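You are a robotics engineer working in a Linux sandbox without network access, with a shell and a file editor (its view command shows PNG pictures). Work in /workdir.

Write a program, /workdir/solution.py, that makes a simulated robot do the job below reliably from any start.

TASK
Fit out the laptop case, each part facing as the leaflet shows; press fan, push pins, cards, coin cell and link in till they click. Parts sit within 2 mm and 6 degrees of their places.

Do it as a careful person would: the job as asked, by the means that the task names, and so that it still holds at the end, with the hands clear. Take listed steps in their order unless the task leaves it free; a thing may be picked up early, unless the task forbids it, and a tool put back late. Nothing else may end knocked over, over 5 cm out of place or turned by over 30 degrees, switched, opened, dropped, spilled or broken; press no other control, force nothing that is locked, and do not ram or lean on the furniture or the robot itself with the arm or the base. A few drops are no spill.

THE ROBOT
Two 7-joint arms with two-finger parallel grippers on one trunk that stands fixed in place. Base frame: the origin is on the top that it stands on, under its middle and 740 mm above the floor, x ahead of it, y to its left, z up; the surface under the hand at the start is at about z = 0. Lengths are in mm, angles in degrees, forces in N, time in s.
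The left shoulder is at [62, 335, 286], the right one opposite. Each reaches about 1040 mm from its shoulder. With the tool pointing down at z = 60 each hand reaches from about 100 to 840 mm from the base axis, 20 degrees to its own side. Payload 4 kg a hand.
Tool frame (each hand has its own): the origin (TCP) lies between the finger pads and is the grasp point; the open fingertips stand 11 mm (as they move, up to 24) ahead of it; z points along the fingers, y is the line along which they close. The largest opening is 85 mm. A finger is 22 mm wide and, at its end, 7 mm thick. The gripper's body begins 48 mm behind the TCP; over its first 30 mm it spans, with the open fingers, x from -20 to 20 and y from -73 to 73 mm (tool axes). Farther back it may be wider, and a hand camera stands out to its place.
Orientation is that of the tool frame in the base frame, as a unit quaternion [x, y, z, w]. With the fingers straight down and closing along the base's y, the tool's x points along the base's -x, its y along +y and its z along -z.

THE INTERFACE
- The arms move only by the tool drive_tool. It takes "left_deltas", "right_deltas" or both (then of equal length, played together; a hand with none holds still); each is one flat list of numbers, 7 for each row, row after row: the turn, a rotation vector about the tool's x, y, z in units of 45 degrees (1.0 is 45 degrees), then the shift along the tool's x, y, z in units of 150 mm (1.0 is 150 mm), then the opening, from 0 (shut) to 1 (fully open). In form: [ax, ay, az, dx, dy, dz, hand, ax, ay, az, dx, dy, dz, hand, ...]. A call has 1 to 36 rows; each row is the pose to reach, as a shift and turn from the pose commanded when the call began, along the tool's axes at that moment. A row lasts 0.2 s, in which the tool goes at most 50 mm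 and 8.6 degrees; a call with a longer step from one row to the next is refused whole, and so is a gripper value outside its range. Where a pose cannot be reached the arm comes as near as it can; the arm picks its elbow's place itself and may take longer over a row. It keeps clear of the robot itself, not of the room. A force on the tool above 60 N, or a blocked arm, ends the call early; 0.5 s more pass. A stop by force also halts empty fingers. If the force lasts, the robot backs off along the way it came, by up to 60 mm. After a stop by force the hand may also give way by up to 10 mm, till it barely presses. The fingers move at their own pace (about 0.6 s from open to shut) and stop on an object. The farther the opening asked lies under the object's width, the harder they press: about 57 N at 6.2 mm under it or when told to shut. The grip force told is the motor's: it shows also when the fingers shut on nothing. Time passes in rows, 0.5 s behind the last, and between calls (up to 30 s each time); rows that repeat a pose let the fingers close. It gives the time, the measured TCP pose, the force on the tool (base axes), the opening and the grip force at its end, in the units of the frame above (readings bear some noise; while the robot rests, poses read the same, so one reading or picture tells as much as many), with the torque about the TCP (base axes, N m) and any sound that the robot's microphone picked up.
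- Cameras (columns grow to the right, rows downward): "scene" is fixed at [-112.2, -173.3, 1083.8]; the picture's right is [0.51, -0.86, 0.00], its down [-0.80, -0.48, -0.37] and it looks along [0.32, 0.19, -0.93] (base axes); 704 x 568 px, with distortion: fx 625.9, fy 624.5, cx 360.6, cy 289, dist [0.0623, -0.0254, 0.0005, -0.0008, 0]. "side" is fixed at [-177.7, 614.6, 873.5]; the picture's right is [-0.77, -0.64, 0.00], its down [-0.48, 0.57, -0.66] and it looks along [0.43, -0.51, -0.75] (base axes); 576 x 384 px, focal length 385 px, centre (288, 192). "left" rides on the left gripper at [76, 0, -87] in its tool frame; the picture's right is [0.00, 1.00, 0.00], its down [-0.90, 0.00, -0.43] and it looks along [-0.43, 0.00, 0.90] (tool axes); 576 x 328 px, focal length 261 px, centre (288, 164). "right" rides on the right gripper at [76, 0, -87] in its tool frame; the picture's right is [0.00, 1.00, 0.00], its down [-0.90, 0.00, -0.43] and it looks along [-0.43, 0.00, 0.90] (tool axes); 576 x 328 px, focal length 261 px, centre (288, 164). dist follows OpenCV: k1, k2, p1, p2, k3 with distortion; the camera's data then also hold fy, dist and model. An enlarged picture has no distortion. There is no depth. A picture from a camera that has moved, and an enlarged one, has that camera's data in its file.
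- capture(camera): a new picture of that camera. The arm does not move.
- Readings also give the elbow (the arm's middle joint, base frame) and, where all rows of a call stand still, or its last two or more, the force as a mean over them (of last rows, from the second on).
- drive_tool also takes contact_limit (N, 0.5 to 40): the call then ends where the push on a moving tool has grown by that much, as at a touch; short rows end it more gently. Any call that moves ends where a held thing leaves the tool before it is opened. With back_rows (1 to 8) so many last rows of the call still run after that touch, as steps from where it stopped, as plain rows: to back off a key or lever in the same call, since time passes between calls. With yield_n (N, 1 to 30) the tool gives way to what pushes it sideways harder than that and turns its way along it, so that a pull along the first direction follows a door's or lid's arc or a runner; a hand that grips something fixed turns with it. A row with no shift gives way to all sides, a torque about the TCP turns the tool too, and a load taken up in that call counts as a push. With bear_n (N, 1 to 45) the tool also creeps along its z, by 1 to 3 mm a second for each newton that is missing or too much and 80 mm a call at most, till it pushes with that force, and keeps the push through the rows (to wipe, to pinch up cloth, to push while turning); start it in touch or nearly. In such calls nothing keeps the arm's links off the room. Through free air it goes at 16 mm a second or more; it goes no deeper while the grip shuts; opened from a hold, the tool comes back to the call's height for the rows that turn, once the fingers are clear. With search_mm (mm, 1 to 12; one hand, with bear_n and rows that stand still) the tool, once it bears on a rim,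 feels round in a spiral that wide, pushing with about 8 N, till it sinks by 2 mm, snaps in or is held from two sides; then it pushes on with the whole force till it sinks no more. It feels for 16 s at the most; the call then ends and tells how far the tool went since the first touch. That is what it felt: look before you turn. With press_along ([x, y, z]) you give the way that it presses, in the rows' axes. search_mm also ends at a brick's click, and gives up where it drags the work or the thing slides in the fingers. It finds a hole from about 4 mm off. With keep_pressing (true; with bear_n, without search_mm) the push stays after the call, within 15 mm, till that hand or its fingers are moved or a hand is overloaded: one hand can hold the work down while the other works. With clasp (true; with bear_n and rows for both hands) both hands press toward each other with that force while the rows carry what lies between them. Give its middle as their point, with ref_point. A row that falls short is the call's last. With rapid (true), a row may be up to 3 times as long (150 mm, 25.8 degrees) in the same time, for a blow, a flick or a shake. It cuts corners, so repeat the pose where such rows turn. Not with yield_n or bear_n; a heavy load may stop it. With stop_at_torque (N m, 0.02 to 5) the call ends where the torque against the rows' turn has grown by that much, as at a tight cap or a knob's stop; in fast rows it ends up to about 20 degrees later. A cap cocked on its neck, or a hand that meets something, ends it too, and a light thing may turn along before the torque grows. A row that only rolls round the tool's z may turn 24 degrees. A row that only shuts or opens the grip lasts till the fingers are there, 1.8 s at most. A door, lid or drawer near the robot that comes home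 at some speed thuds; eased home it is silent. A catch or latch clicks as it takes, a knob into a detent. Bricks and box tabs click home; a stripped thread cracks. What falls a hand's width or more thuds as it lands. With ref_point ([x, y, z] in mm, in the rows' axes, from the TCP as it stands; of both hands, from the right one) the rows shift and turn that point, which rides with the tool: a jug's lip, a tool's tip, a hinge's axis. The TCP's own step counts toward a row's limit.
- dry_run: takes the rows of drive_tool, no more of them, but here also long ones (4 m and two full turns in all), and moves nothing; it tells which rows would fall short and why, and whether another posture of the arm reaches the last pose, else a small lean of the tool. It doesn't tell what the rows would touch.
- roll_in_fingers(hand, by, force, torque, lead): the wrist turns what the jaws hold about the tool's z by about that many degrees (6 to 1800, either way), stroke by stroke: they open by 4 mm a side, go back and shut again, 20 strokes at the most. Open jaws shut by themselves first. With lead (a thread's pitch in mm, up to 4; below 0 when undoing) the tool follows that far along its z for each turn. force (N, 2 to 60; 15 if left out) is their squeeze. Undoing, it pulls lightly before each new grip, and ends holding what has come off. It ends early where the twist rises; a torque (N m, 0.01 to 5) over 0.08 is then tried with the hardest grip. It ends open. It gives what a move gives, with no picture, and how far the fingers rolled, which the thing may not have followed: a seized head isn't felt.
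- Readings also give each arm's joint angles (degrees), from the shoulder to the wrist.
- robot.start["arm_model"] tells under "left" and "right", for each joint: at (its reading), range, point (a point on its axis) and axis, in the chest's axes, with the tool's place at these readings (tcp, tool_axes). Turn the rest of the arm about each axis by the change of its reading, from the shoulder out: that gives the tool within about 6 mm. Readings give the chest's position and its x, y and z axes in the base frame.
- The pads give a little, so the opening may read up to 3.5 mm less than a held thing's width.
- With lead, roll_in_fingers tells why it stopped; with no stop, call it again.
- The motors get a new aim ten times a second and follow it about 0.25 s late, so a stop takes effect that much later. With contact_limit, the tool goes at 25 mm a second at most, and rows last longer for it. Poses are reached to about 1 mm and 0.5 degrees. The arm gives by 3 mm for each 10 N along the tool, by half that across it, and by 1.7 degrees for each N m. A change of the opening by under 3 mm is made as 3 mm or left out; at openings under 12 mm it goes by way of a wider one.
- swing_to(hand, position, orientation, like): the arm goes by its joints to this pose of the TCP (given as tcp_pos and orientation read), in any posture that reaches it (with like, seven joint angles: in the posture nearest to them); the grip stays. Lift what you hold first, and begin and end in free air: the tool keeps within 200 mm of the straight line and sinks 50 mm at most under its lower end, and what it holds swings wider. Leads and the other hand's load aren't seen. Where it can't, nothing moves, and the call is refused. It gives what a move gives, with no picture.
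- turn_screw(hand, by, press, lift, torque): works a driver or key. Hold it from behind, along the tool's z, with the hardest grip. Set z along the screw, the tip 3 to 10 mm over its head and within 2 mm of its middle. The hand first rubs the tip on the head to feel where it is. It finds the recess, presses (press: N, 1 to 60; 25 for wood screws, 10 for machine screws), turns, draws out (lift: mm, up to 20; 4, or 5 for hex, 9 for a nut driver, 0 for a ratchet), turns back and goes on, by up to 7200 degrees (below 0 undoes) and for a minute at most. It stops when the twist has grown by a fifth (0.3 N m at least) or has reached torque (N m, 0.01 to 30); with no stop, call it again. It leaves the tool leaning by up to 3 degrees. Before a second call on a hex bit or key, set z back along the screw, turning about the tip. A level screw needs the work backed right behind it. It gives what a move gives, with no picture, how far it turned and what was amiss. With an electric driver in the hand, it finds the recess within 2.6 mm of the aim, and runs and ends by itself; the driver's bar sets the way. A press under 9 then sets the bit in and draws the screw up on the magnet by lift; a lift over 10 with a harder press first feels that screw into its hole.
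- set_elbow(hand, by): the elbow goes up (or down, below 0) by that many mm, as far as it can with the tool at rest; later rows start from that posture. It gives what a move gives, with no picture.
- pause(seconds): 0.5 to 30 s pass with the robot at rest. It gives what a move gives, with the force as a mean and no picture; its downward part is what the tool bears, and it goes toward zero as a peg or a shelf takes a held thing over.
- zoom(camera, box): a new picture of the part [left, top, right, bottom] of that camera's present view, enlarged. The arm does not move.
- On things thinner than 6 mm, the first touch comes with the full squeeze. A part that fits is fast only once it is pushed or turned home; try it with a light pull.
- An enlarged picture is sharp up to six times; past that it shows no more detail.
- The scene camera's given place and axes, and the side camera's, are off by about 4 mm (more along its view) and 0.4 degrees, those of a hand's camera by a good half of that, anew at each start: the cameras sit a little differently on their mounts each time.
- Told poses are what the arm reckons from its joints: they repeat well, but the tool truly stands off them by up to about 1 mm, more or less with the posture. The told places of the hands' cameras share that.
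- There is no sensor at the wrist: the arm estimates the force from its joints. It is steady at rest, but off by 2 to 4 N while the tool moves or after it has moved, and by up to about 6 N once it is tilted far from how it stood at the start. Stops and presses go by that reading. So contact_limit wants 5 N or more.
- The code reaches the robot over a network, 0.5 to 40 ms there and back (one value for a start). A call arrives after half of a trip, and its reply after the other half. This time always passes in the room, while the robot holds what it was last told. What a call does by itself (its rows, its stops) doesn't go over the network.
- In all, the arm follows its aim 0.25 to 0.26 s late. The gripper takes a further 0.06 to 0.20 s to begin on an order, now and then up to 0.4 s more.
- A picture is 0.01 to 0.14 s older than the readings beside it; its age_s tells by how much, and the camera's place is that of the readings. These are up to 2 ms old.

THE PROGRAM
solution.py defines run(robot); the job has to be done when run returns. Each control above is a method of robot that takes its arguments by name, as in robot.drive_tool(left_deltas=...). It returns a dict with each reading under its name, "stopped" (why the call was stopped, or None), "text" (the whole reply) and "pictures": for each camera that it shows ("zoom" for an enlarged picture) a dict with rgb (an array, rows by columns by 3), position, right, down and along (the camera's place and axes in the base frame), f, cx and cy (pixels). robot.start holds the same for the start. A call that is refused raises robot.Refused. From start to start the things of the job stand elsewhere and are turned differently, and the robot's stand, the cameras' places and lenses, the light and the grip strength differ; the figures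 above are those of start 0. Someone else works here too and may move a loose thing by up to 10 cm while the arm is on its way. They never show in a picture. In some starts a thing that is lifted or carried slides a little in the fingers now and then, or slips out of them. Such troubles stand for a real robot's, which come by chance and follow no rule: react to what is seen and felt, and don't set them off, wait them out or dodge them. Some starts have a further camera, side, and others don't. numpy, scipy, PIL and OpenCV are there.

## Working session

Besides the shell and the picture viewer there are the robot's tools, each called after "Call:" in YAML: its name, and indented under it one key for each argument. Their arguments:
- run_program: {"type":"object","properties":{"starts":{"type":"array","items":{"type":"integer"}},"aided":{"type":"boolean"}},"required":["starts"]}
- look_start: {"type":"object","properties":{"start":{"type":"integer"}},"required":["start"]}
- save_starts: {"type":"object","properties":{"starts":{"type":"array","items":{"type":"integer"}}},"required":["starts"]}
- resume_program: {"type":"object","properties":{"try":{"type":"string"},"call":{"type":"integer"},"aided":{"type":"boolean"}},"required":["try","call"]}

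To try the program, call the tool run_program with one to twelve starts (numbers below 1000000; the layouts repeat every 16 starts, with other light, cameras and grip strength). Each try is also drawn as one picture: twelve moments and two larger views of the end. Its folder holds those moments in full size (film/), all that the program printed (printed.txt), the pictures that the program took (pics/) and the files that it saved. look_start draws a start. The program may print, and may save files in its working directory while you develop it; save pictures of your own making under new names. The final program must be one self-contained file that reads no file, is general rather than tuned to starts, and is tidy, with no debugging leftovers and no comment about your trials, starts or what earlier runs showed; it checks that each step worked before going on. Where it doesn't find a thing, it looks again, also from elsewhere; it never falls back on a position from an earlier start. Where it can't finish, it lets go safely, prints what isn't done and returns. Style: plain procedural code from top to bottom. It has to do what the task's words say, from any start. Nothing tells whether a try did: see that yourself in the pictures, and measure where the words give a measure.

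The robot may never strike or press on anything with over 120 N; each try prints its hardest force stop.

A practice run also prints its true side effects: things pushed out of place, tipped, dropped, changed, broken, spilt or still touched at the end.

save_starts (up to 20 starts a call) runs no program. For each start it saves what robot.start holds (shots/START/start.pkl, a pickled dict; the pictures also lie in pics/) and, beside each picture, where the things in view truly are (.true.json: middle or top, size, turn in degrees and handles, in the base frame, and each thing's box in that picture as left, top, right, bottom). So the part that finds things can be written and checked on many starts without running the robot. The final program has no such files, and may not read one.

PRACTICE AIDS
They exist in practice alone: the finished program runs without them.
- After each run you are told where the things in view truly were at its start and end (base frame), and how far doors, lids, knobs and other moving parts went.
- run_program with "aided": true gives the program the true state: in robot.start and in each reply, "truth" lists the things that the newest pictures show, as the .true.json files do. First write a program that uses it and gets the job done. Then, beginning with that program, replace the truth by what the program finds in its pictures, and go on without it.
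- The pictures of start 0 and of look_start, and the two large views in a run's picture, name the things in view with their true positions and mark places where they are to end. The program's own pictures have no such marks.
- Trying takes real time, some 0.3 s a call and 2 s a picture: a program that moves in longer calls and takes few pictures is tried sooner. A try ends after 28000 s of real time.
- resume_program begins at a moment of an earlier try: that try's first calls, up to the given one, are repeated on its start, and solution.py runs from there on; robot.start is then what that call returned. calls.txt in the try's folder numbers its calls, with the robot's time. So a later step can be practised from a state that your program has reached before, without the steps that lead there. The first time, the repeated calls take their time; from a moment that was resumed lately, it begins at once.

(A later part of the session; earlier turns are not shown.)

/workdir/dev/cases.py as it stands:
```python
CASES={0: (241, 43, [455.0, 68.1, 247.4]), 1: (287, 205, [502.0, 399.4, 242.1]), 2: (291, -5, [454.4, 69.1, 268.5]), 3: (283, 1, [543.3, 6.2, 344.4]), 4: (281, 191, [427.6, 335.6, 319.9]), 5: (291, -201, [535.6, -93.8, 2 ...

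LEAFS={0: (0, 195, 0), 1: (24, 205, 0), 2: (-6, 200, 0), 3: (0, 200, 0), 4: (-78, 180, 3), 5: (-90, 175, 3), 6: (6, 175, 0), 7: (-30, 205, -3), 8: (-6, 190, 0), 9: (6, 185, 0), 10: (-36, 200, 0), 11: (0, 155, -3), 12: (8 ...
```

```bash
cd /workdir; wc -l src/*.py; cat dev/r1.py; cat dev/tail.py; cat dev/mk.sh; cat dev/lib.py
```

```text
   101 src/a_head.py
   207 src/b_shapes.py
   344 src/c_arm.py
   131 src/d_see.py
   261 src/e_find.py
   336 src/f_plan.py
   291 src/g_look.py
   328 src/h_job.py
    76 src/i_run.py
  2075 total
_do_step, _set_in, _run, _set_up = do_step, set_in, run, set_up
DROPPED = set()
DROPAT = {}
def set_in(k, seat):
    if DROPAT.get(k):
        x, y, yaw = DROPAT[k].pop(0); load = S['load']; hand = load['hand']
        T = S['case'] @ shift(x, y, 33 - SHAPES[load['name']]['points'][:, 2].min()) @ rz(yaw) @ load['grip']
        travel(hand, T, load_of(load['name'], load['grip'])); set_fingers(hand, load['width'] + 10)
        say('DROP at', x, y, yaw); raise Failed('practice drop')
    if k in DROPS and k not in DROPPED:
        DROPPED.add(k); load = S['load']; hand = load['hand']; rng = np.random.default_rng(k + SEED + int(abs(S['case'][0, 3]) * 1000))
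        B = S['case'] @ seat @ load['grip']
        for _ in range(30):
            f = rng.uniform(0.1, 1.0); way = (tool(hand) - B)[:3, 3] * (1, 1, 0); L = load_of(load['name'], load['grip'])
            T = raised(lifted(hand, shift(*f * way) @ (B if rng.random() < .5 else frame(tool(hand)[:3, :3], B[:3, 3])), L), rng.uniform(0, 12)); v = -unit(way) * rng.uniform(0, 28)
            if workable(hand, T, load['width'], L) and workable(hand, shift(*3 * v) @ T, load['width'], L): break
        travel(hand, T, L); A = aim(hand); g0, g1 = S['grip'][hand], min((load['width'] + 10) / 85, 1)
        rows = [float(x) for j in (1, 2, 3, 3) for d in [gap(A, shift(*j * v) @ A)] for x in (0, 0, 0, *d[:3] / 150, g1)]
        act('drive_tool', **{hand + '_deltas': rows}); S['grip'][hand] = g1; note_aim(hand, shift(*3 * v) @ A); set_fingers(hand, load['width'] + 10)
        say('DROP at', (inv(S['case']) @ T @ inv(load['grip']))[:3, 3].round()); raise Failed('practice drop')
    return _set_in(k, seat)
def do_step(k, seated=False):
    if k not in ONLY: return True
    if RESUME and k in S['placed'] and not seated: return True
    say('======', k, STEPS[k][0]); dump(f'{k}b' if seated else k); r = _do_step(k, seated)
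    if not r: say('GAVE UP', k); tried(lambda: put_away(k), 2)
    return True
def tried(action, times):
    for _ in range(min(times, TRIES)):
        try: action(); return True
        except Failed as e: say('failed:', e)
    return False
def set_up():
    if not RESUME: _set_up(); say('case', pose6(S['case']), 'leaflet', gap(S['case'], S['leaflet']))
_wake = wake
def wake(robot):
    restore(robot, '/workdir/runs/' + RESUME + '.pkl') if RESUME else _wake(robot)
_sf=set_fingers
def set_fingers(hand,width):
    o=opening(hand); _sf(hand,width); S['lastgrip']=(round(width,1),opening(hand),S['now'][hand+'_gripper_force'],force(hand).round(1).tolist()) if width<o else S.get('lastgrip')
_pick=pick
def pick(thing,plan):
    try: _pick(thing,plan)
    except Failed as e: say('pick failed grip',plan['width'],S.get('lastgrip')); raise
WEAK, MISS = {}, {}
_line_up, _push = line_up, push
def line_up(k, seat):
    goal = _line_up(k, seat)
    if k in MISS:
        d = MISS.pop(k); say('DROP misplace', d); goal = shift(*S['case'][:3, :3] @ d) @ goal
        move(S['load']['hand'], hovering(goal), step=8); lower(S['load']['hand'], goal); let_go(LET_GO); raise Skip()
    return goal
class Skip(Exception): pass
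_set_in2 = set_in
def set_in(k, seat):
    S['k'] = k
    try: _set_in2(k, seat)
    except Skip: pass
def push(hand, most):
    if WEAK.get(S.get('k')): WEAK[S['k']] -= 1; say('DROP weak press'); return
    _push(hand, most)
wrap('contest', lambda r, name, s, T, V: norm(gap(T, r[1])) > 2 and say('RIVAL', name, s, '->', r[0], gap(T, r[1]).round(1)))
wrap('to_hole', lambda r,*a: say('hole', r[:2]))
wrap('possible', lambda r,*a: r or say('failed impossible'))
wrap('astray', lambda r: say('astray', r))
def run(robot):
    try: _run(robot)
    except Exception: say(traceback.format_exc()); print(traceback.format_exc()[-500:])
    finish()


import pickle, traceback, time
np.set_printoptions(precision=2, suppress=True, linewidth=200)
LOG = []
def say(*a):
    print(f"[{S['now'].get('clock',0):.0f}]", *[np.round(x, 2) if isinstance(x, (float, np.floating, np.ndarray)) else x for x in a], file=open('log.txt', 'a'))
def pose6(T): return np.r_[T[:3, 3], rotvec(T[:3, :3])]
def wrap(name, after):
    f = globals()[name]
    def g(*a, **k):
        try: r = f(*a, **k)
        except Failed as e:
            name in ('pick','choose') or say(name, 'FAILED', e); raise
        after(r, *a, **k); return r
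    globals()[name] = g
NP = [0]
def overlay(tag, view, items):
    im = np.clip(view['rgb'], 0, 255).astype(np.uint8).copy()
    for shape, T in items:
        p, a = seen_points(shape, T, view, 2500)
        if len(p) == 0: continue
        P = apply(T, p); n, off, w = find_edges(view, P, a @ T[:3, :3].T, 1.5)
        for (u, v), f, ww in zip(project(view, P), off, w):
            im[int(round(v)), int(round(u))] = (0, 255, 0) if abs(f) < 1.2 and ww > .25 else (255, 0, 255)
    NP[0] += 1; cv2.putText(im, f'{NP[0]} {tag}', (4, 16), 0, .5, (255, 255, 0), 1)
    cv2.imwrite(f'o{NP[0]:03d}_{tag}.png', im[..., ::-1])
def slim(v): return dict({k: x for k, x in v.items() if k not in ('rgb', 'blockers', 'changed')}, rgb=cv2.imencode('.jpg', np.uint8(np.clip(v['rgb'] + .5, 0, 255)), [cv2.IMWRITE_JPEG_QUALITY, 98, cv2.IMWRITE_JPEG_SAMPLING_FACTOR, cv2.IMWRITE_JPEG_SAMPLING_FACTOR_444])[1],
                         blockers=[(next((n for n in SHAPES if SHAPES[n] is s), 'fingers'), T) for s, T in v['blockers']], opening=opening(v['hand']))
def keep(tag, views, **k): LOG.append(dict(tag=tag, views=[slim(v) for v in views], n=NP[0], white=dict(S['white']), **k))
def _locate(r, thing, views):
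    name, T, seen = thing['name'], thing['T'], dict(T=thing['eye'])
    for v in views: overlay('loc_' + name, v, [(SHAPES[name], r[1])])
    say('locate', NP[0], name, r[0], r[1][:3,3].round(1), 'yaw', round(heading(r[1][:,0])), 'lean', round(lean(r[1]),1), 'moved', round(norm((T-r[1])[:2,3])), true_of(name, r[1][:3,3]))
    keep('locate', views, name=name, T=T, r=r, seen=seen['T'], fallen=thing['fallen'], things=[dict(t, views=()) for t in S['things']], case=S['case'], placed=dict(S['placed']))
wrap('locate', _locate)
def _inhand(r, name, G, view):
    T = view['tool'] @ inv(r); view=dict(view,blockers=view['blockers'][:1])
    overlay('hand_' + name, view, [(SHAPES[name], T)]); say('inhand', NP[0], name, gap(view['tool'] @ inv(G), T), fit(SHAPES[name], T, [view], [1e-3] * 6, .3)[1])
    keep('inhand', [view], name=name, G=G, r=r)
wrap('in_hand', _inhand)
def _case(r, views):
    say('case', gap(S['case'], r), fit(SHAPES['case'], r, views, [1e-3] * 6, .3)[1]); overlay('case', views[-1], [(SHAPES['case'], r), views[-1]['blockers'][-1]])
    keep('case', views, r=r, case=S['case'])
wrap('case_in', _case)
wrap('lower', lambda r, hand, T: say('lower short', r, 'lat', (tool(hand) - T)[:2, 3], 'F', S['now'][hand + '_contact_force'], bool(S['now']['stopped'])))
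wrap('choose', lambda r, k: say('PLAN', r[1]['hand'], 'tilt', round(180 - lean(r[0]['T'] @ r[1]['grip'])), 'cost', r[1]['cost'], r[1]['kind'], 'rise', r[1]['rise'], 'spread', r[1]['spread'], ('stage', r[1]['rest'][:2,3].round(), round(r[1]['left'])) if 'rest' in r[1] else '') if r[1] else say('PLAN seated'))
wrap('pick', lambda r, thing, plan: say('picked', opening(plan['hand']), S['now'][plan['hand'] + '_gripper_force']))
LAST=[None]
wrap('two_views', lambda r,*a: LAST.__setitem__(0,r))
def _check(r,k,*a):
    T=r[0]@(home(k) if r[1] is None else r[1])
    for v in LAST[0]: overlay('chk', v, [(SHAPES[STEPS[k][0]], T)])
    say('CHECK', NP[0], None if r[1] is None else np.array(offsets(k,r[1])), fit(SHAPES[STEPS[k][0]], T, LAST[0], [1e-3] * 6, .3)[1], true_of(STEPS[k][0], T[:3,3])); keep('check',LAST[0],k=k,r=r)
wrap('check',_check)
wrap('survey', lambda r,*a: keep('survey',r,case=S['case'],leaflet=S['leaflet'],bench=S['bench']))
def _changes(r,old,new):
    im=np.clip(new['rgb'],0,255).astype(np.uint8).copy(); e=cv2.morphologyEx(np.uint8(r),cv2.MORPH_GRADIENT,np.ones((2,2)))>0; im[e]=(255,0,255)
    NP[0]+=1; cv2.imwrite(f'o{NP[0]:03d}_chg.png', im[..., ::-1]); say('changes',NP[0],f'{r.mean():.3f}'); keep('chg',[old,new],case=S['case'],leaflet=S['leaflet'],bench=S['bench'],placed=dict(S['placed']))
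wrap('changes',_changes)
wrap('ease_in',lambda r,hand,T: say('EASE short',r,(tool(hand)-T)[:2,3],force(hand)))
PR=[None]
def _drive(r,hand,poses,grip=None,**o):
    if PR[0] is not None and force(hand)[2]>5: PR[0].append(f"{force(hand).round().astype(int)}@{(tool(hand)[:3,3]-PR[1][:3,3]).round(1)}"+('SNAP' if 'snap' in S['now']['text'] else ''))
wrap('drive',_drive)
_press=press
def press(name,hand,T,most):
    PR[:]=[[],T]; _press(name,hand,T,most); say('press',hand,S['clicked'],*(PR[0] if len(PR[0])<5 else PR[0][:1]+PR[0][-3:])); PR[0]=None
_swing=swing
def swing(hand,T,q):
    try: _swing(hand,T,q)
    except Refusal: say('refused',hand,joints(hand),'->',q.round(),tool(hand)[:3,3].round(),T[:3,3].round(),'other',joints(OTHER[hand])); raise

wrap('glide', lambda r, hand, q: say('GLIDE', hand, r, joints(hand), q))
wrap('calibrate', lambda r, hand: say('fix', hand, pose6(S['fix'][hand])))
wrap('seek', lambda r, name, *a: say('seek', name, *[f"{t['score']:.2f}({t['T'][0,3]:.0f},{t['T'][1,3]:.0f},{t['T'][2,3]:.0f})" for t in S['things'] if t['name'] == name]))
def _act(r, name, **a):
    extra = [l for l in r['text'].split('\n') if not l.startswith(('clock', 'left', 'right', 'chest', 'stops so', 'head pan')) and l.strip()]
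    extra = [l for l in extra if not l.startswith('truth')]
    if name != 'zoom' and (extra and not a.get('contact_limit') or 'heard' in r['text']):
        h = a.get('hand', 'left' if 'left_deltas' in a else 'right')
        say(name, a.get('bear_n', ''), tool(h)[:3, 3], r[h + '_contact_force'], ' | '.join(extra)[:300])
wrap('act', _act)
def finish():
    pickle.dump(LOG, open('log.pkl', 'wb'))

TNAMES={'blue touchpad board':'touchpad','long battery pack':'battery','laptop speaker':'speaker','lid hinge':'hinge','copper heat sink':'sink','green port board':'port','cooling fan':'fan','push pin':'pin','green memory module':'memory','red storage card':'storage','coin cell':'coin','radio card':'radio','orange link connector':'link'}
def true_of(name, p):
    tr = S['now'].get('truth') or []
    tr = tr.get('things', []) if isinstance(tr, dict) else tr
    c = [t for t in tr if TNAMES.get(t['name']) == name and 'centre' in t]
    if not c: return ''
    t = min(c, key=lambda t: norm(np.array(t['centre']) - p))
    return 'TRUE(%d,%d,%d yaw %d tilt %d z%s)' % (*t['centre'], t['yaw'], t['tilt'], [int(v) for v in t['foot_top_z']])
CALLS = [0]
def _count(r, name, **a):
    CALLS[0] += 1
    if r['clock'] > BUDGET: raise RuntimeError('out of time')
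wrap('act', _count)
def pack(x):
    if isinstance(x, dict):
        for n in SHAPES:
            if x is SHAPES[n]: return '@' + n
        return {k: (np.uint8(np.clip(v + .5, 0, 255)) if k == 'rgb' else pack(v)) for k, v in x.items()}
    if isinstance(x, (list, tuple)): return type(x)(pack(v) for v in x)
    return x
def unpack(x):
    if isinstance(x, str) and x.startswith('@'): return SHAPES[x[1:]]
    if isinstance(x, dict): return {k: (np.float32(v) if k == 'rgb' else unpack(v)) for k, v in x.items()}
    if isinstance(x, (list, tuple)): return type(x)(unpack(v) for v in x)
    return x
def dump(tag):
    now = {k: v for k, v in S['now'].items() if k != 'pictures'}
    pickle.dump((CALLS[0], pack({k: v for k, v in dict(S, now=now).items() if k != 'robot'})), open(f'state_{tag}.pkl', 'wb'))
    say('STATE', tag, 'call', CALLS[0])
def restore(robot, path):
    CALLS[0], state = pickle.load(open(path, 'rb'))
    S.clear(); S.update(unpack(state), robot=robot); S['now'] = {**S['now'], **robot.start}
    for t in S['things']: t.setdefault('looks', [])
# usage: mk.sh "python settings" [extra]
cd /workdir; (cat src/*.py dev/tail.py dev/r1.py ${2:+dev/$2.py}; echo "ONLY=range(17); TRIES=6; DROPS=[]; SEED=0; RESUME=None; BUDGET=2200"; echo "$1") > solution.py; python3 -c "import solution"
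import glob, json, pickle, time, sys
sys.path.insert(0,'/workdir/dev')
exec(''.join(open(f).read() for f in sorted(glob.glob('/workdir/src/*.py'))))
from util import show, sheet
np.set_printoptions(precision=2,suppress=True,linewidth=170)
class Fake:
    class Refused(Exception): pass
    def __init__(s,k): s.start=pickle.load(open(f'/workdir/shots/{k}/start.pkl','rb')) if isinstance(k,int) else k
def truth(k):
    out={}
    for f in glob.glob(f'/workdir/shots/{k}/pics/*.true.json'):
        for t in json.load(open(f))['things']: out[(t['name'],tuple(t['centre']))]=t
    return list(out.values())
def draw(view,items,scale=1,gain=1.0):
    im=cv2.resize(np.clip(view['rgb']*gain,0,255).astype(np.uint8),None,fx=scale,fy=scale,interpolation=cv2.INTER_CUBIC)
    for shape,T in items:
        p,a=seen_points(shape,T,view,2500)
        if len(p)==0: continue
        P=apply(T,p); n,off,w=find_edges(view,P,a@T[:3,:3].T,1.5)
        for (u,v),f,ww in zip((project(view,P)+.5)*scale-.5,off,w):
            im[int(round(v)),int(round(u))]=(0,255,0) if abs(f)<1 and ww>.25 else (255,0,255)
    return im
exec(open('/workdir/dev/cases.py').read())
def fake_act(name,**a):
    now=dict(S['now'],stopped=None,text='')
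    def put(h,T,q):
        now[h+'_tcp_pos']=T[:3,3].tolist(); now[h+'_orientation']=Rotation.from_matrix(T[:3,:3]).as_quat().tolist(); now[h+'_joint angles']=list(q)
    if name=='swing_to':
        put(a['hand'],frame(Rotation.from_quat(a['orientation']).as_matrix(),a['position']),a['like']); now['clock']+=1
    if name=='drive_tool':
        h='left' if 'left_deltas' in a else 'right'; r=np.array(a[h+'_deltas'][-7:]); T=tool(h)@nudge(np.r_[r[3:6]*150,r[:3]*45]); q=posture(h,T)
        put(h,T,joints(h) if q is None else q); now[h+'_opening']=r[6]*85
    if name=='zoom': now['pictures']={'zoom':dict(rgb=np.zeros((328,576,3)),right=[1,0,0],down=[0,1,0],along=[0,0,1],position=[0,0,0],f=1,cx=0,cy=0)}
    S['now']=now; return now
def logged(run):
    log,start=pickle.load(open(f'/workdir/runs/{run}/log.pkl','rb')); wake(Fake(start)); return log
def view_of(l):
    S['now']=l['now']; return make_view(l['hand'],l['pic'])
NAMES={'blue touchpad board':'touchpad','long battery pack':'battery','laptop speaker':'speaker','lid hinge':'hinge','copper heat sink':'sink','green port board':'port','cooling fan':'fan','push pin':'pin','green memory module':'memory','red storage card':'storage','coin cell':'coin','radio card':'radio','orange link connector':'link'}
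def true_pose(t):
    n=NAMES[t['name']]; P=SHAPES[n]['points']; mid=(P.min(0)+P.max(0))/2
    R=rz(t['yaw'])
    if n=='pin': R=R@ry(t['tilt']-90)
    T=shift(*t['centre'])@R@shift(*-mid)
    if n not in('pin','sink'): T[2,3]=13
    return n,T
def layout(k):
    out=[]
    for kk in range(k%16,48,16):
        for t in (truth(kk) if os.path.isdir(f'/workdir/shots/{kk}') else []):
            if t['name'] not in NAMES: continue
            n,T=true_pose(t)
            if not any(m==n and norm(T[:2,3]-U[:2,3])<5 for m,U in out): out.append((n,T))
    return out
import os
def records(run,tag=None):
    out=[]
    for r in pickle.load(open(f'/workdir/runs/{run}/log.pkl','rb')):
        if tag and r['tag'] not in tag: continue
        for v in r['views']:
            v['rgb']=np.float32(v['rgb'] if v['rgb'].ndim==3 else cv2.imdecode(v['rgb'],1)); v.setdefault('changed',np.ones(v['rgb'].shape[:2],np.float32))
            v['blockers']=[(SHAPES[n] if n!='fingers' else model(finger_solids(v.get('width',v['opening']))),T) for n,T in v['blockers']]
        out.append(r)
    return out
def unpack(x):
    if isinstance(x, str) and x.startswith('@'): return SHAPES[x[1:]]
    if isinstance(x, dict): return {k: (np.float32(v) if k == 'rgb' else unpack(v)) for k, v in x.items()}
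    if isinstance(x, (list, tuple)): return type(x)(unpack(v) for v in x)
    return x
def load_state(p):
    S.clear(); S.update(unpack(pickle.load(open(f'/workdir/runs/{p}.pkl','rb'))[1])); S['robot']=Fake(0)
```

```bash
cd /workdir; cat src/a_head.py src/b_shapes.py
```

```text
"""Fits out the laptop case in the leaflet's order, guided by the hand cameras.

Every thing is a small model of convex bodies. Models are found in overview pictures, fitted to the edges
of close pictures, and then picked, set on their seats, pressed and checked one after the other.
Lengths are in mm and angles in degrees; poses are 4 x 4 matrices in the base frame.
"""
from itertools import islice, product

import cv2
import numpy as np
from numpy.linalg import inv, norm
from scipy.sparse.csgraph import dijkstra
from scipy.spatial import ConvexHull
from scipy.spatial.transform import Rotation

S = {}
SIDE = {'left': 1, 'right': -1}
OTHER = {'left': 'right', 'right': 'left'}


class Failed(Exception):
    """A step did not work; the caller looks again and tries anew."""


class Refusal(Failed):
    """The robot would not take an order."""


# ---------------------------------------------------------------- poses

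def turn(axis, degrees=1.0):
    return cv2.Rodrigues(np.asarray(axis, float) * np.radians(degrees))[0]


def rotvec(R):
    return Rotation.from_matrix(R).as_rotvec(degrees=True)


def frame(R=np.eye(3), p=(0, 0, 0)):
    T = np.eye(4)
    T[:3, :3], T[:3, 3] = R, p
    return T


def shift(x, y, z):
    return frame(p=(x, y, z))


def rx(a):
    return frame(turn((1, 0, 0), a))


def ry(a):
    return frame(turn((0, 1, 0), a))


def rz(a):
    return frame(turn((0, 0, 1), a))


def apply(T, P):
    return np.asarray(P, float) @ T[:3, :3].T + T[:3, 3]


def gap(A, B):
    """The shift and the turn that lead from pose A to pose B, in A's axes."""
    D = inv(A) @ B
    return np.r_[D[:3, 3], rotvec(D[:3, :3])]


def nudge(d):
    return frame(turn(d[3:]), d[:3])


def unit(v):
    return v / (norm(v, axis=-1, keepdims=True) + 1e-9)


def heading(v):
    return np.degrees(np.arctan2(v[1], v[0]))


def climb(z):
    """How steeply a unit vector with this z rises."""
    return np.degrees(np.arcsin(np.clip(z, -1, 1)))


def lean(T):
    """How far a pose's z is from upright."""
    return 90 - climb(T[2, 2])


def raised(T, by):
    return shift(0, 0, by) @ T


def pointing(yaw, tilt=0.0):
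    """A tool that points down with its camera toward yaw; a tilt above 0 swings the fingers toward the camera."""
    return rz(yaw) @ ry(-tilt) @ rx(180)


# ---------------------------------------------------------------- models

def solid(points, colour, crisp=True):
    """A convex body with its planes and edges. Only a crisp body shows edges inside its outline."""
    points = np.asarray(points, float)
    hull = ConvexHull(points)
    planes, face = np.unique(hull.equations.round(4) + 0.0, axis=0, return_inverse=True)
    edges = []
    for i, (corners, neighbours) in enumerate(zip(hull.simplices, hull.neighbors)):
        for k, j in enumerate(neighbours):
            if i < j and face[i] != face[j]:
                one, other = planes[face[i], :3], planes[face[j], :3]
                edges.append([*points[np.delete(corners, k)].ravel(), *one, *other, crisp and one @ other < 0.75])
    return dict(points=points, planes=planes, edges=np.array(edges), colour=colour)


def oblong(x, y, w, d):
    return np.array([(-w, -d), (w, -d), (w, d), (-w, d)]) / 2 + (x, y)


def circle(x, y, r, n=24):
    a = np.arange(n) * 2 * np.pi / n
    return np.c_[np.cos(a), np.sin(a)] * r * (1 + 3.3 / n ** 2) + (x, y)


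def rounded(w, d, radii):
    """An oblong with its corners rounded, counterclockwise from the upper right one."""
    corners = []
    for k, (corner, r) in enumerate(zip(((1, 1), (-1, 1), (-1, -1), (1, -1)), radii)):
        a = np.radians(90 * k + np.linspace(0, 90, 5))
        corners.append(np.multiply(corner, (w / 2 - r, d / 2 - r)) + r * np.c_[np.cos(a), np.sin(a)])
    return np.vstack(corners)


def level(outline, z):
    return np.c_[outline, np.full(len(outline), z)]


def prism(outline, z0, z1, colour):
    return solid(np.r_[level(outline, z0), level(outline, z1)], colour)


def level_rings(rings, n):
    return np.vstack([level(circle(0, 0, r, n), z) for r, z in rings])


def lathed(x, y, rings, colour, n=24):
    return solid(level_rings(rings, n) + (x, y, 0), colour, False)


def box(x, y, w, d, z0, z1, colour, bevel=0.0):
    if not bevel:
        return prism(oblong(x, y, w, d), z0, z1, colour)
    b = 2 * bevel
    rings = [(w - b, d - b, z) for z in (z0, z1)]
    rings += [(w - u, d - v, z) for u, v in ((0, b), (b, 0)) for z in (z0 + bevel, z1 - bevel)]
    return solid(np.vstack([level(oblong(x, y, u, v), z) for u, v, z in rings]), colour, False)


def mark(outline, z, colour, up=1):
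    """A print on a level face that looks up (1) or down (-1)."""
    points, normals = level(outline, z), np.tile((0, 0, up, 0, 0, up, 1), (len(outline), 1))
    return dict(prism(outline, z - 0.2 * up, z + 0.01 * up, colour), edges=np.c_[points, np.roll(points, 1, 0), normals])


def holes(places, r, thickness):
    """The rims of holes through a plate that lies on the level 0."""
    return [mark(circle(x, y, r), z, 'hole', up) for x, y in places for z, up in ((thickness, 1), (0, -1))]


def lug(x, y, facing, length, z0, z1, colour):
    """A chamfered guide whose inner face is at (x, y) and looks along the given angle."""
    side = [(0, z0), (-2, z0), (-2, z1), (-1.2, z1), (0, z1 - 1.6)]
    points = [(u, v, z) for u, z in side for v in (-length / 2, length / 2)]
    return solid(apply(shift(x, y, 0) @ rz(facing), points), colour)


def corner_lugs(x, y, w, d, play, inset, length, z0, z1, colour):
    lugs = []
    for u in (-1, 1):
        for v in (-1, 1):
            lugs.append(lug(x + u * (w / 2 + play), y + v * (d / 2 - inset), 90 + 90 * u, length, z0, z1, colour))
            lugs.append(lug(x + u * (w / 2 - inset), y + v * (d / 2 + play), -90 * v, length, z0, z1, colour))
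    return lugs


def peg(x, y, top):
    return lathed(x, y, ((1.6, FLOOR), (1.6, top - 2), (0.6, top)), 'dark', 12)


def model(solids):
    joined = {key: np.vstack([s[key] for s in solids]) for key in ('points', 'planes', 'edges')}
    return dict(joined, solids=solids, first=np.cumsum([0] + [len(s['planes']) for s in solids[:-1]]))


FLOOR, BOARD = 11.0, 13.5


def case_solids():
    """The case in its jig: x to the right and y upward as in the leaflet, z from the bench."""
    s = [box(0, 0.7, 347, 238.6, 0, 8, 'orange'), box(0, 1, 316, 210, 8, FLOOR, 'grey'), box(0, 36, 176, 126, FLOOR, BOARD, 'dark')]
    for y in (75, 29):
        s += [mark(oblong(18, y, 65.8, 27.8), 15.3, 'dark'), box(18, y + 17.25, 55.7, 3.5, BOARD, 15.8, 'white')]
        s += corner_lugs(18, y, 68, 30, 0.25, 3, 5.1, BOARD, 18.1, 'white')
    s += [mark(oblong(8, -11, 77.8, 19.8), 15.3, 'dark'), box(50.45, -11, 4, 10, BOARD, 15.8, 'white')]
    s += corner_lugs(8, -11, 80, 22, 0.25, 3, 5.1, BOARD, 18.1, 'white')
    s += [prism(circle(-62, -5, 9.5), BOARD, 15.5, 'white')]
    s += [box(-58, 61, 23.9, 23.9, BOARD, 16.85, 'green'), mark(oblong(-58, 61, 12.1, 10.1), 16.95, 'metal')]
    s += [box(81.5, 9, 12, 12, 14.7, 16.5, 'white'), lug(73.7, 9, 0, 8.1, 14.7, 19.3, 'white')]
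    s += [box(125, y, 39.7, d, FLOOR, 12.7, 'grey') for y, d in ((65, 7.7), (25, 19.6), (-7, 7.7))]
    s += [peg(110, y, 19.1) for y in (65, -7)]
    s += corner_lugs(-124.05, 19, 52, 52, 0.4, 4.5, 8, FLOOR, 16, 'grey')
    s += corner_lugs(0, -65, 84, 40, 0.35, 3.5, 6, FLOOR, 13.45, 'grey')
    for u in (-1, 1):
        s += [prism(circle(-58, 61 + 23 * u, 5.05), BOARD, 17, 'yellow'), mark(circle(-58, 61 + 23 * u, 2.3), 17, 'dark')]
        s += [lug(-58, 61 + 30.35 * u, -90 * u, 10.1, BOARD, 20.05, 'white')]
        s += [lug(79.5, 9 + 7.3 * u, -90 * u, 6.1, 14.7, 19.3, 'white'), lug(-140.05, 61 + 8.5 * u, -90 * u, 8, FLOOR, 16, 'grey')]
        s += [peg(u * x, y, 18.7) for x, y in ((135, 88.5), (109, 88.5), (134, -37), (134, -93))]
        s += [box(72 * u, -65, 11.7, 39.7, FLOOR, 14.3, 'grey'), lug(98.5 * u, -81, 90 + 90 * u, 14, FLOOR, 19, 'grey')]
        s += [box(158 * u, 1, 4, 208, 8, 20, 'dark', 0.6), box(0, 0.85 + 105.35 * u, 320.2, 4, 8, 20, 'dark', 0.6)]
        for v in (-1, 1):
            s += [lug(-62 + 7.25 * u, -5 + 7.25 * v, heading((-u, -v)), 5, BOARD, 17.8, 'white')]
            s += [lug(-58 + 16.35 * u, 61 + 25 * v, 90 + 90 * u, 6.1, BOARD, 20.05, 'white')]
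            s += [lug(84 * u, -65 + 27.5 * v, -90 * v, 14, FLOOR, 19, 'grey')]
            s += [box(165 * u, 0.8 + 94.2 * v, 6.55, 26.1, 8, 15.05, 'white'), box(146.5 * u, 0.8 + 113.2 * v, 26.1, 6.55, 8, 15.05, 'white')]
    return s


def port_solids():
    s = [box(0, 0, 44, 84, 0, 1.6, 'green'), box(-7, 11.2, 19.9, 27.9, 1.6, 3.7, 'dark'), box(-7, 28.5, 10, 3.5, 1.6, 4.1, 'white')]
    s += corner_lugs(-7, 11.2, 22, 30, 0.3, 3, 5.1, 1.6, 6.55, 'white')
    s += [box(-14.5, -20, 12, 12, 1.6, 3.8, 'white'), lug(-6.7, -20, 180, 8.1, 1.6, 6.6, 'white')]
    s += [lug(-12.5, -20 + 7.3 * v, -90 * v, 6.1, 1.6, 6.6, 'white') for v in (-1, 1)]
    s += [box(16.2, y, 11.9, 13.8, 1.6, 7.4, 'metal') for y in (-26.4, 0, 26.4)]
    return s + holes([(-15, -36), (-15, 36)], 2.05, 1.6)


SHAPES = {name: model(solids) for name, solids in dict(
    case=case_solids(),
    port=port_solids(),
    leaflet=[solid(apply(rx(59.3), box(0, 149, 424, 298, -2, 0, 'white')['points']), 'white', False)],
    stand=[lathed(0, 0, ((44, 0), (44, 70)), 'dark', 12), box(-25, 0, 190, 54, 70, 95, 'dark')]
    + [lathed(55, y, ((44, 0), (44, 280)), 'white', 12) for y in (-330, 330)],
    speaker=[box(0, 0, 21.9, 44, 0, 8.9, 'black', 1.2), mark(oblong(0, 0, 14.1, 28.1), 9.1, 'metal'),
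             mark(oblong(0, 0, 8, 20), 9.12, 'black')]
    + [prism(circle(0, y, 6.2), 0, 4, 'blue') for y in (-28, 28)] + holes([(0, -28), (0, 28)], 2, 4),
    hinge=[box(0, 3.5, 39.6, 17.8, 0, 2, 'metal', 0.3), box(0, 1.2, 13.9, 13.1, 2, 8.6, 'metal'),
           solid([(x, y, z) for x in (-19.9, 19.9) for y, z in circle(9.85, 5, 3.5)], 'dark')]
    + holes([(-13, 0), (13, 0)], 2.35, 2),
    touchpad=[box(0, 0, 84, 40, 0, 1.6, 'blue'), box(0, 0, 6, 24, 1.6, 3.4, 'white')]
    + [box(x, 0, 14.1, 14.1, 1.6, 2.9, 'dark') for x in (-18, 18)],
    fan=[prism(rounded(52, 52, (1, 1, 5, 5)), 0, 8.8, 'black'), mark(oblong(0, 23.45, 50, 5), 9, 'yellow'),
         mark(circle(0, -2.05, 7.85), 9.1, 'metal')],
    sink=[box(0, 0, 31.6, 59.8, 0, 2, 'metal', 0.3), mark(oblong(0, 0, 26.1, 26.1), 2.1, 'orange'),
          box(-40.1, 0, 104.1, 10, 2.4, 5.7, 'orange', 0.8), box(-66, 0, 51.7, 15.8, -5.9, 2.4, 'orange')]
    + holes([(0, -23), (0, 23)], 2.8, 2),
    pin=[solid(apply(ry(90), level_rings(((5.5, 0), (5.5, 7.2), (4.7, 8)), 24)), 'metal'),
         solid(apply(ry(90), level_rings(((2, 0), (2, -4.2), (1, -5.6)), 16)), 'metal', False)],
    memory=[box(0, 0, 68, 30, 0, 1.6, 'green'), mark(oblong(-0.2, 13.35, 65.3, 3.2), 1.6, 'yellow')]
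    + [box(x, -1.95, 12, 16, 1.6, 4.1, 'dark') for x in (-24, -8, 8, 24)],
    coin=[lathed(0, 0, ((9.6, 0), (9.9, 0.3), (9.9, 2.9), (9.6, 3.2)), 'metal', 32),
          mark(oblong(0, 0, 8, 1.7), 3.2, 'dark'), mark(oblong(0, 0, 1.7, 8), 3.2, 'dark')],
    storage=[box(0, 0, 80.1, 22, 0, 1.6, 'red'), mark(oblong(38.2, 0.2, 3.5, 19.2), 1.6, 'yellow'),
             box(20, 0, 14, 14, 1.6, 3.9, 'dark'), box(-13.55, 0, 38.1, 15.1, 1.6, 4.1, 'white')],
    link=[box(0, 0, 44, 13.9, 0, 3.3, 'orange')] + [box(x, 0, 12, 11.9, 3.3, 5.6, 'black') for x in (-14.5, 14.5)],
    radio=[box(0, 0, 22.1, 30, 0, 1.6, 'blue'), mark(oblong(-0.2, 13.35, 19.3, 3.2), 1.6, 'yellow'),
           box(0, -2.85, 19, 21, 1.6, 4.1, 'metal')],
    battery=[box(0, 0, 195.9, 53.6, 0, 6, 'black', 0.6), box(107, 17.4, 5.6, 9.7, 1.4, 5, 'white'),
             mark(oblong(64.1, 18.4, 60, 15.9), 6.3, 'black')]
    + [mark(oblong(x, -7.3, 87.6, 38.4), 6, 'metal') for x in (-51.05, 51.05)]).items()}


def tip_z(width):
    """How far the fingertips stand ahead of the TCP at this opening."""
    return np.sqrt(57.49 ** 2 - (width / 2 - 5.7) ** 2) - 33.0


def finger_solids(width):
    """In the tool's frame: the two layers of each finger's pad, and last the two links that carry them."""
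    outline = rounded(22, 37.5, (6, 6, 0.5, 0.5)) + (0, tip_z(width) - 18.75)
    layers = [(s * (width / 2 + a), s * (width / 2 + b)) for a, b in ((0, 1.55), (1.55, 6.6)) for s in (-1, 1)]
    pads = [solid([(x, y, z) for x, z in outline for y in ys], 'dark') for ys in layers]
    return pads + [box(0, s * (width / 2 + 15), 30, 34, -70, tip_z(width) - 33, 'dark') for s in (-1, 1)]


def crossings(shape, points, eye):
    """For each point and each body: where the line from the point (0) to the eye (1) enters and leaves it."""
    planes = shape['planes'].astype(np.float32)
    at_point = np.float32(points) @ planes[:, :3].T + planes[:, 3] + 0.06
    slope = np.float32(eye - points) @ planes[:, :3].T
    t = -at_point / np.where(np.abs(slope) < 1e-6, 1e-6, slope)
    enter = np.maximum.reduceat(np.where(slope < -1e-6, t, 0), shape['first'], axis=1).clip(0)
    leave = np.minimum.reduceat(np.where(slope < -1e-6, 1, t), shape['first'], axis=1)
    return enter, leave


def hidden(shape, T, points, eye):
    enter, leave = crossings(shape, apply(inv(T), points), apply(inv(T), eye))
    return (enter < leave).any(1)


def distances(shape, T, points):
    """How far each point is from a shape at the least; below 0 inside it."""
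    beyond = apply(inv(T), points) @ shape['planes'][:, :3].T + shape['planes'][:, 3]
    return np.maximum.reduceat(beyond, shape['first'], axis=1).min(1)
```

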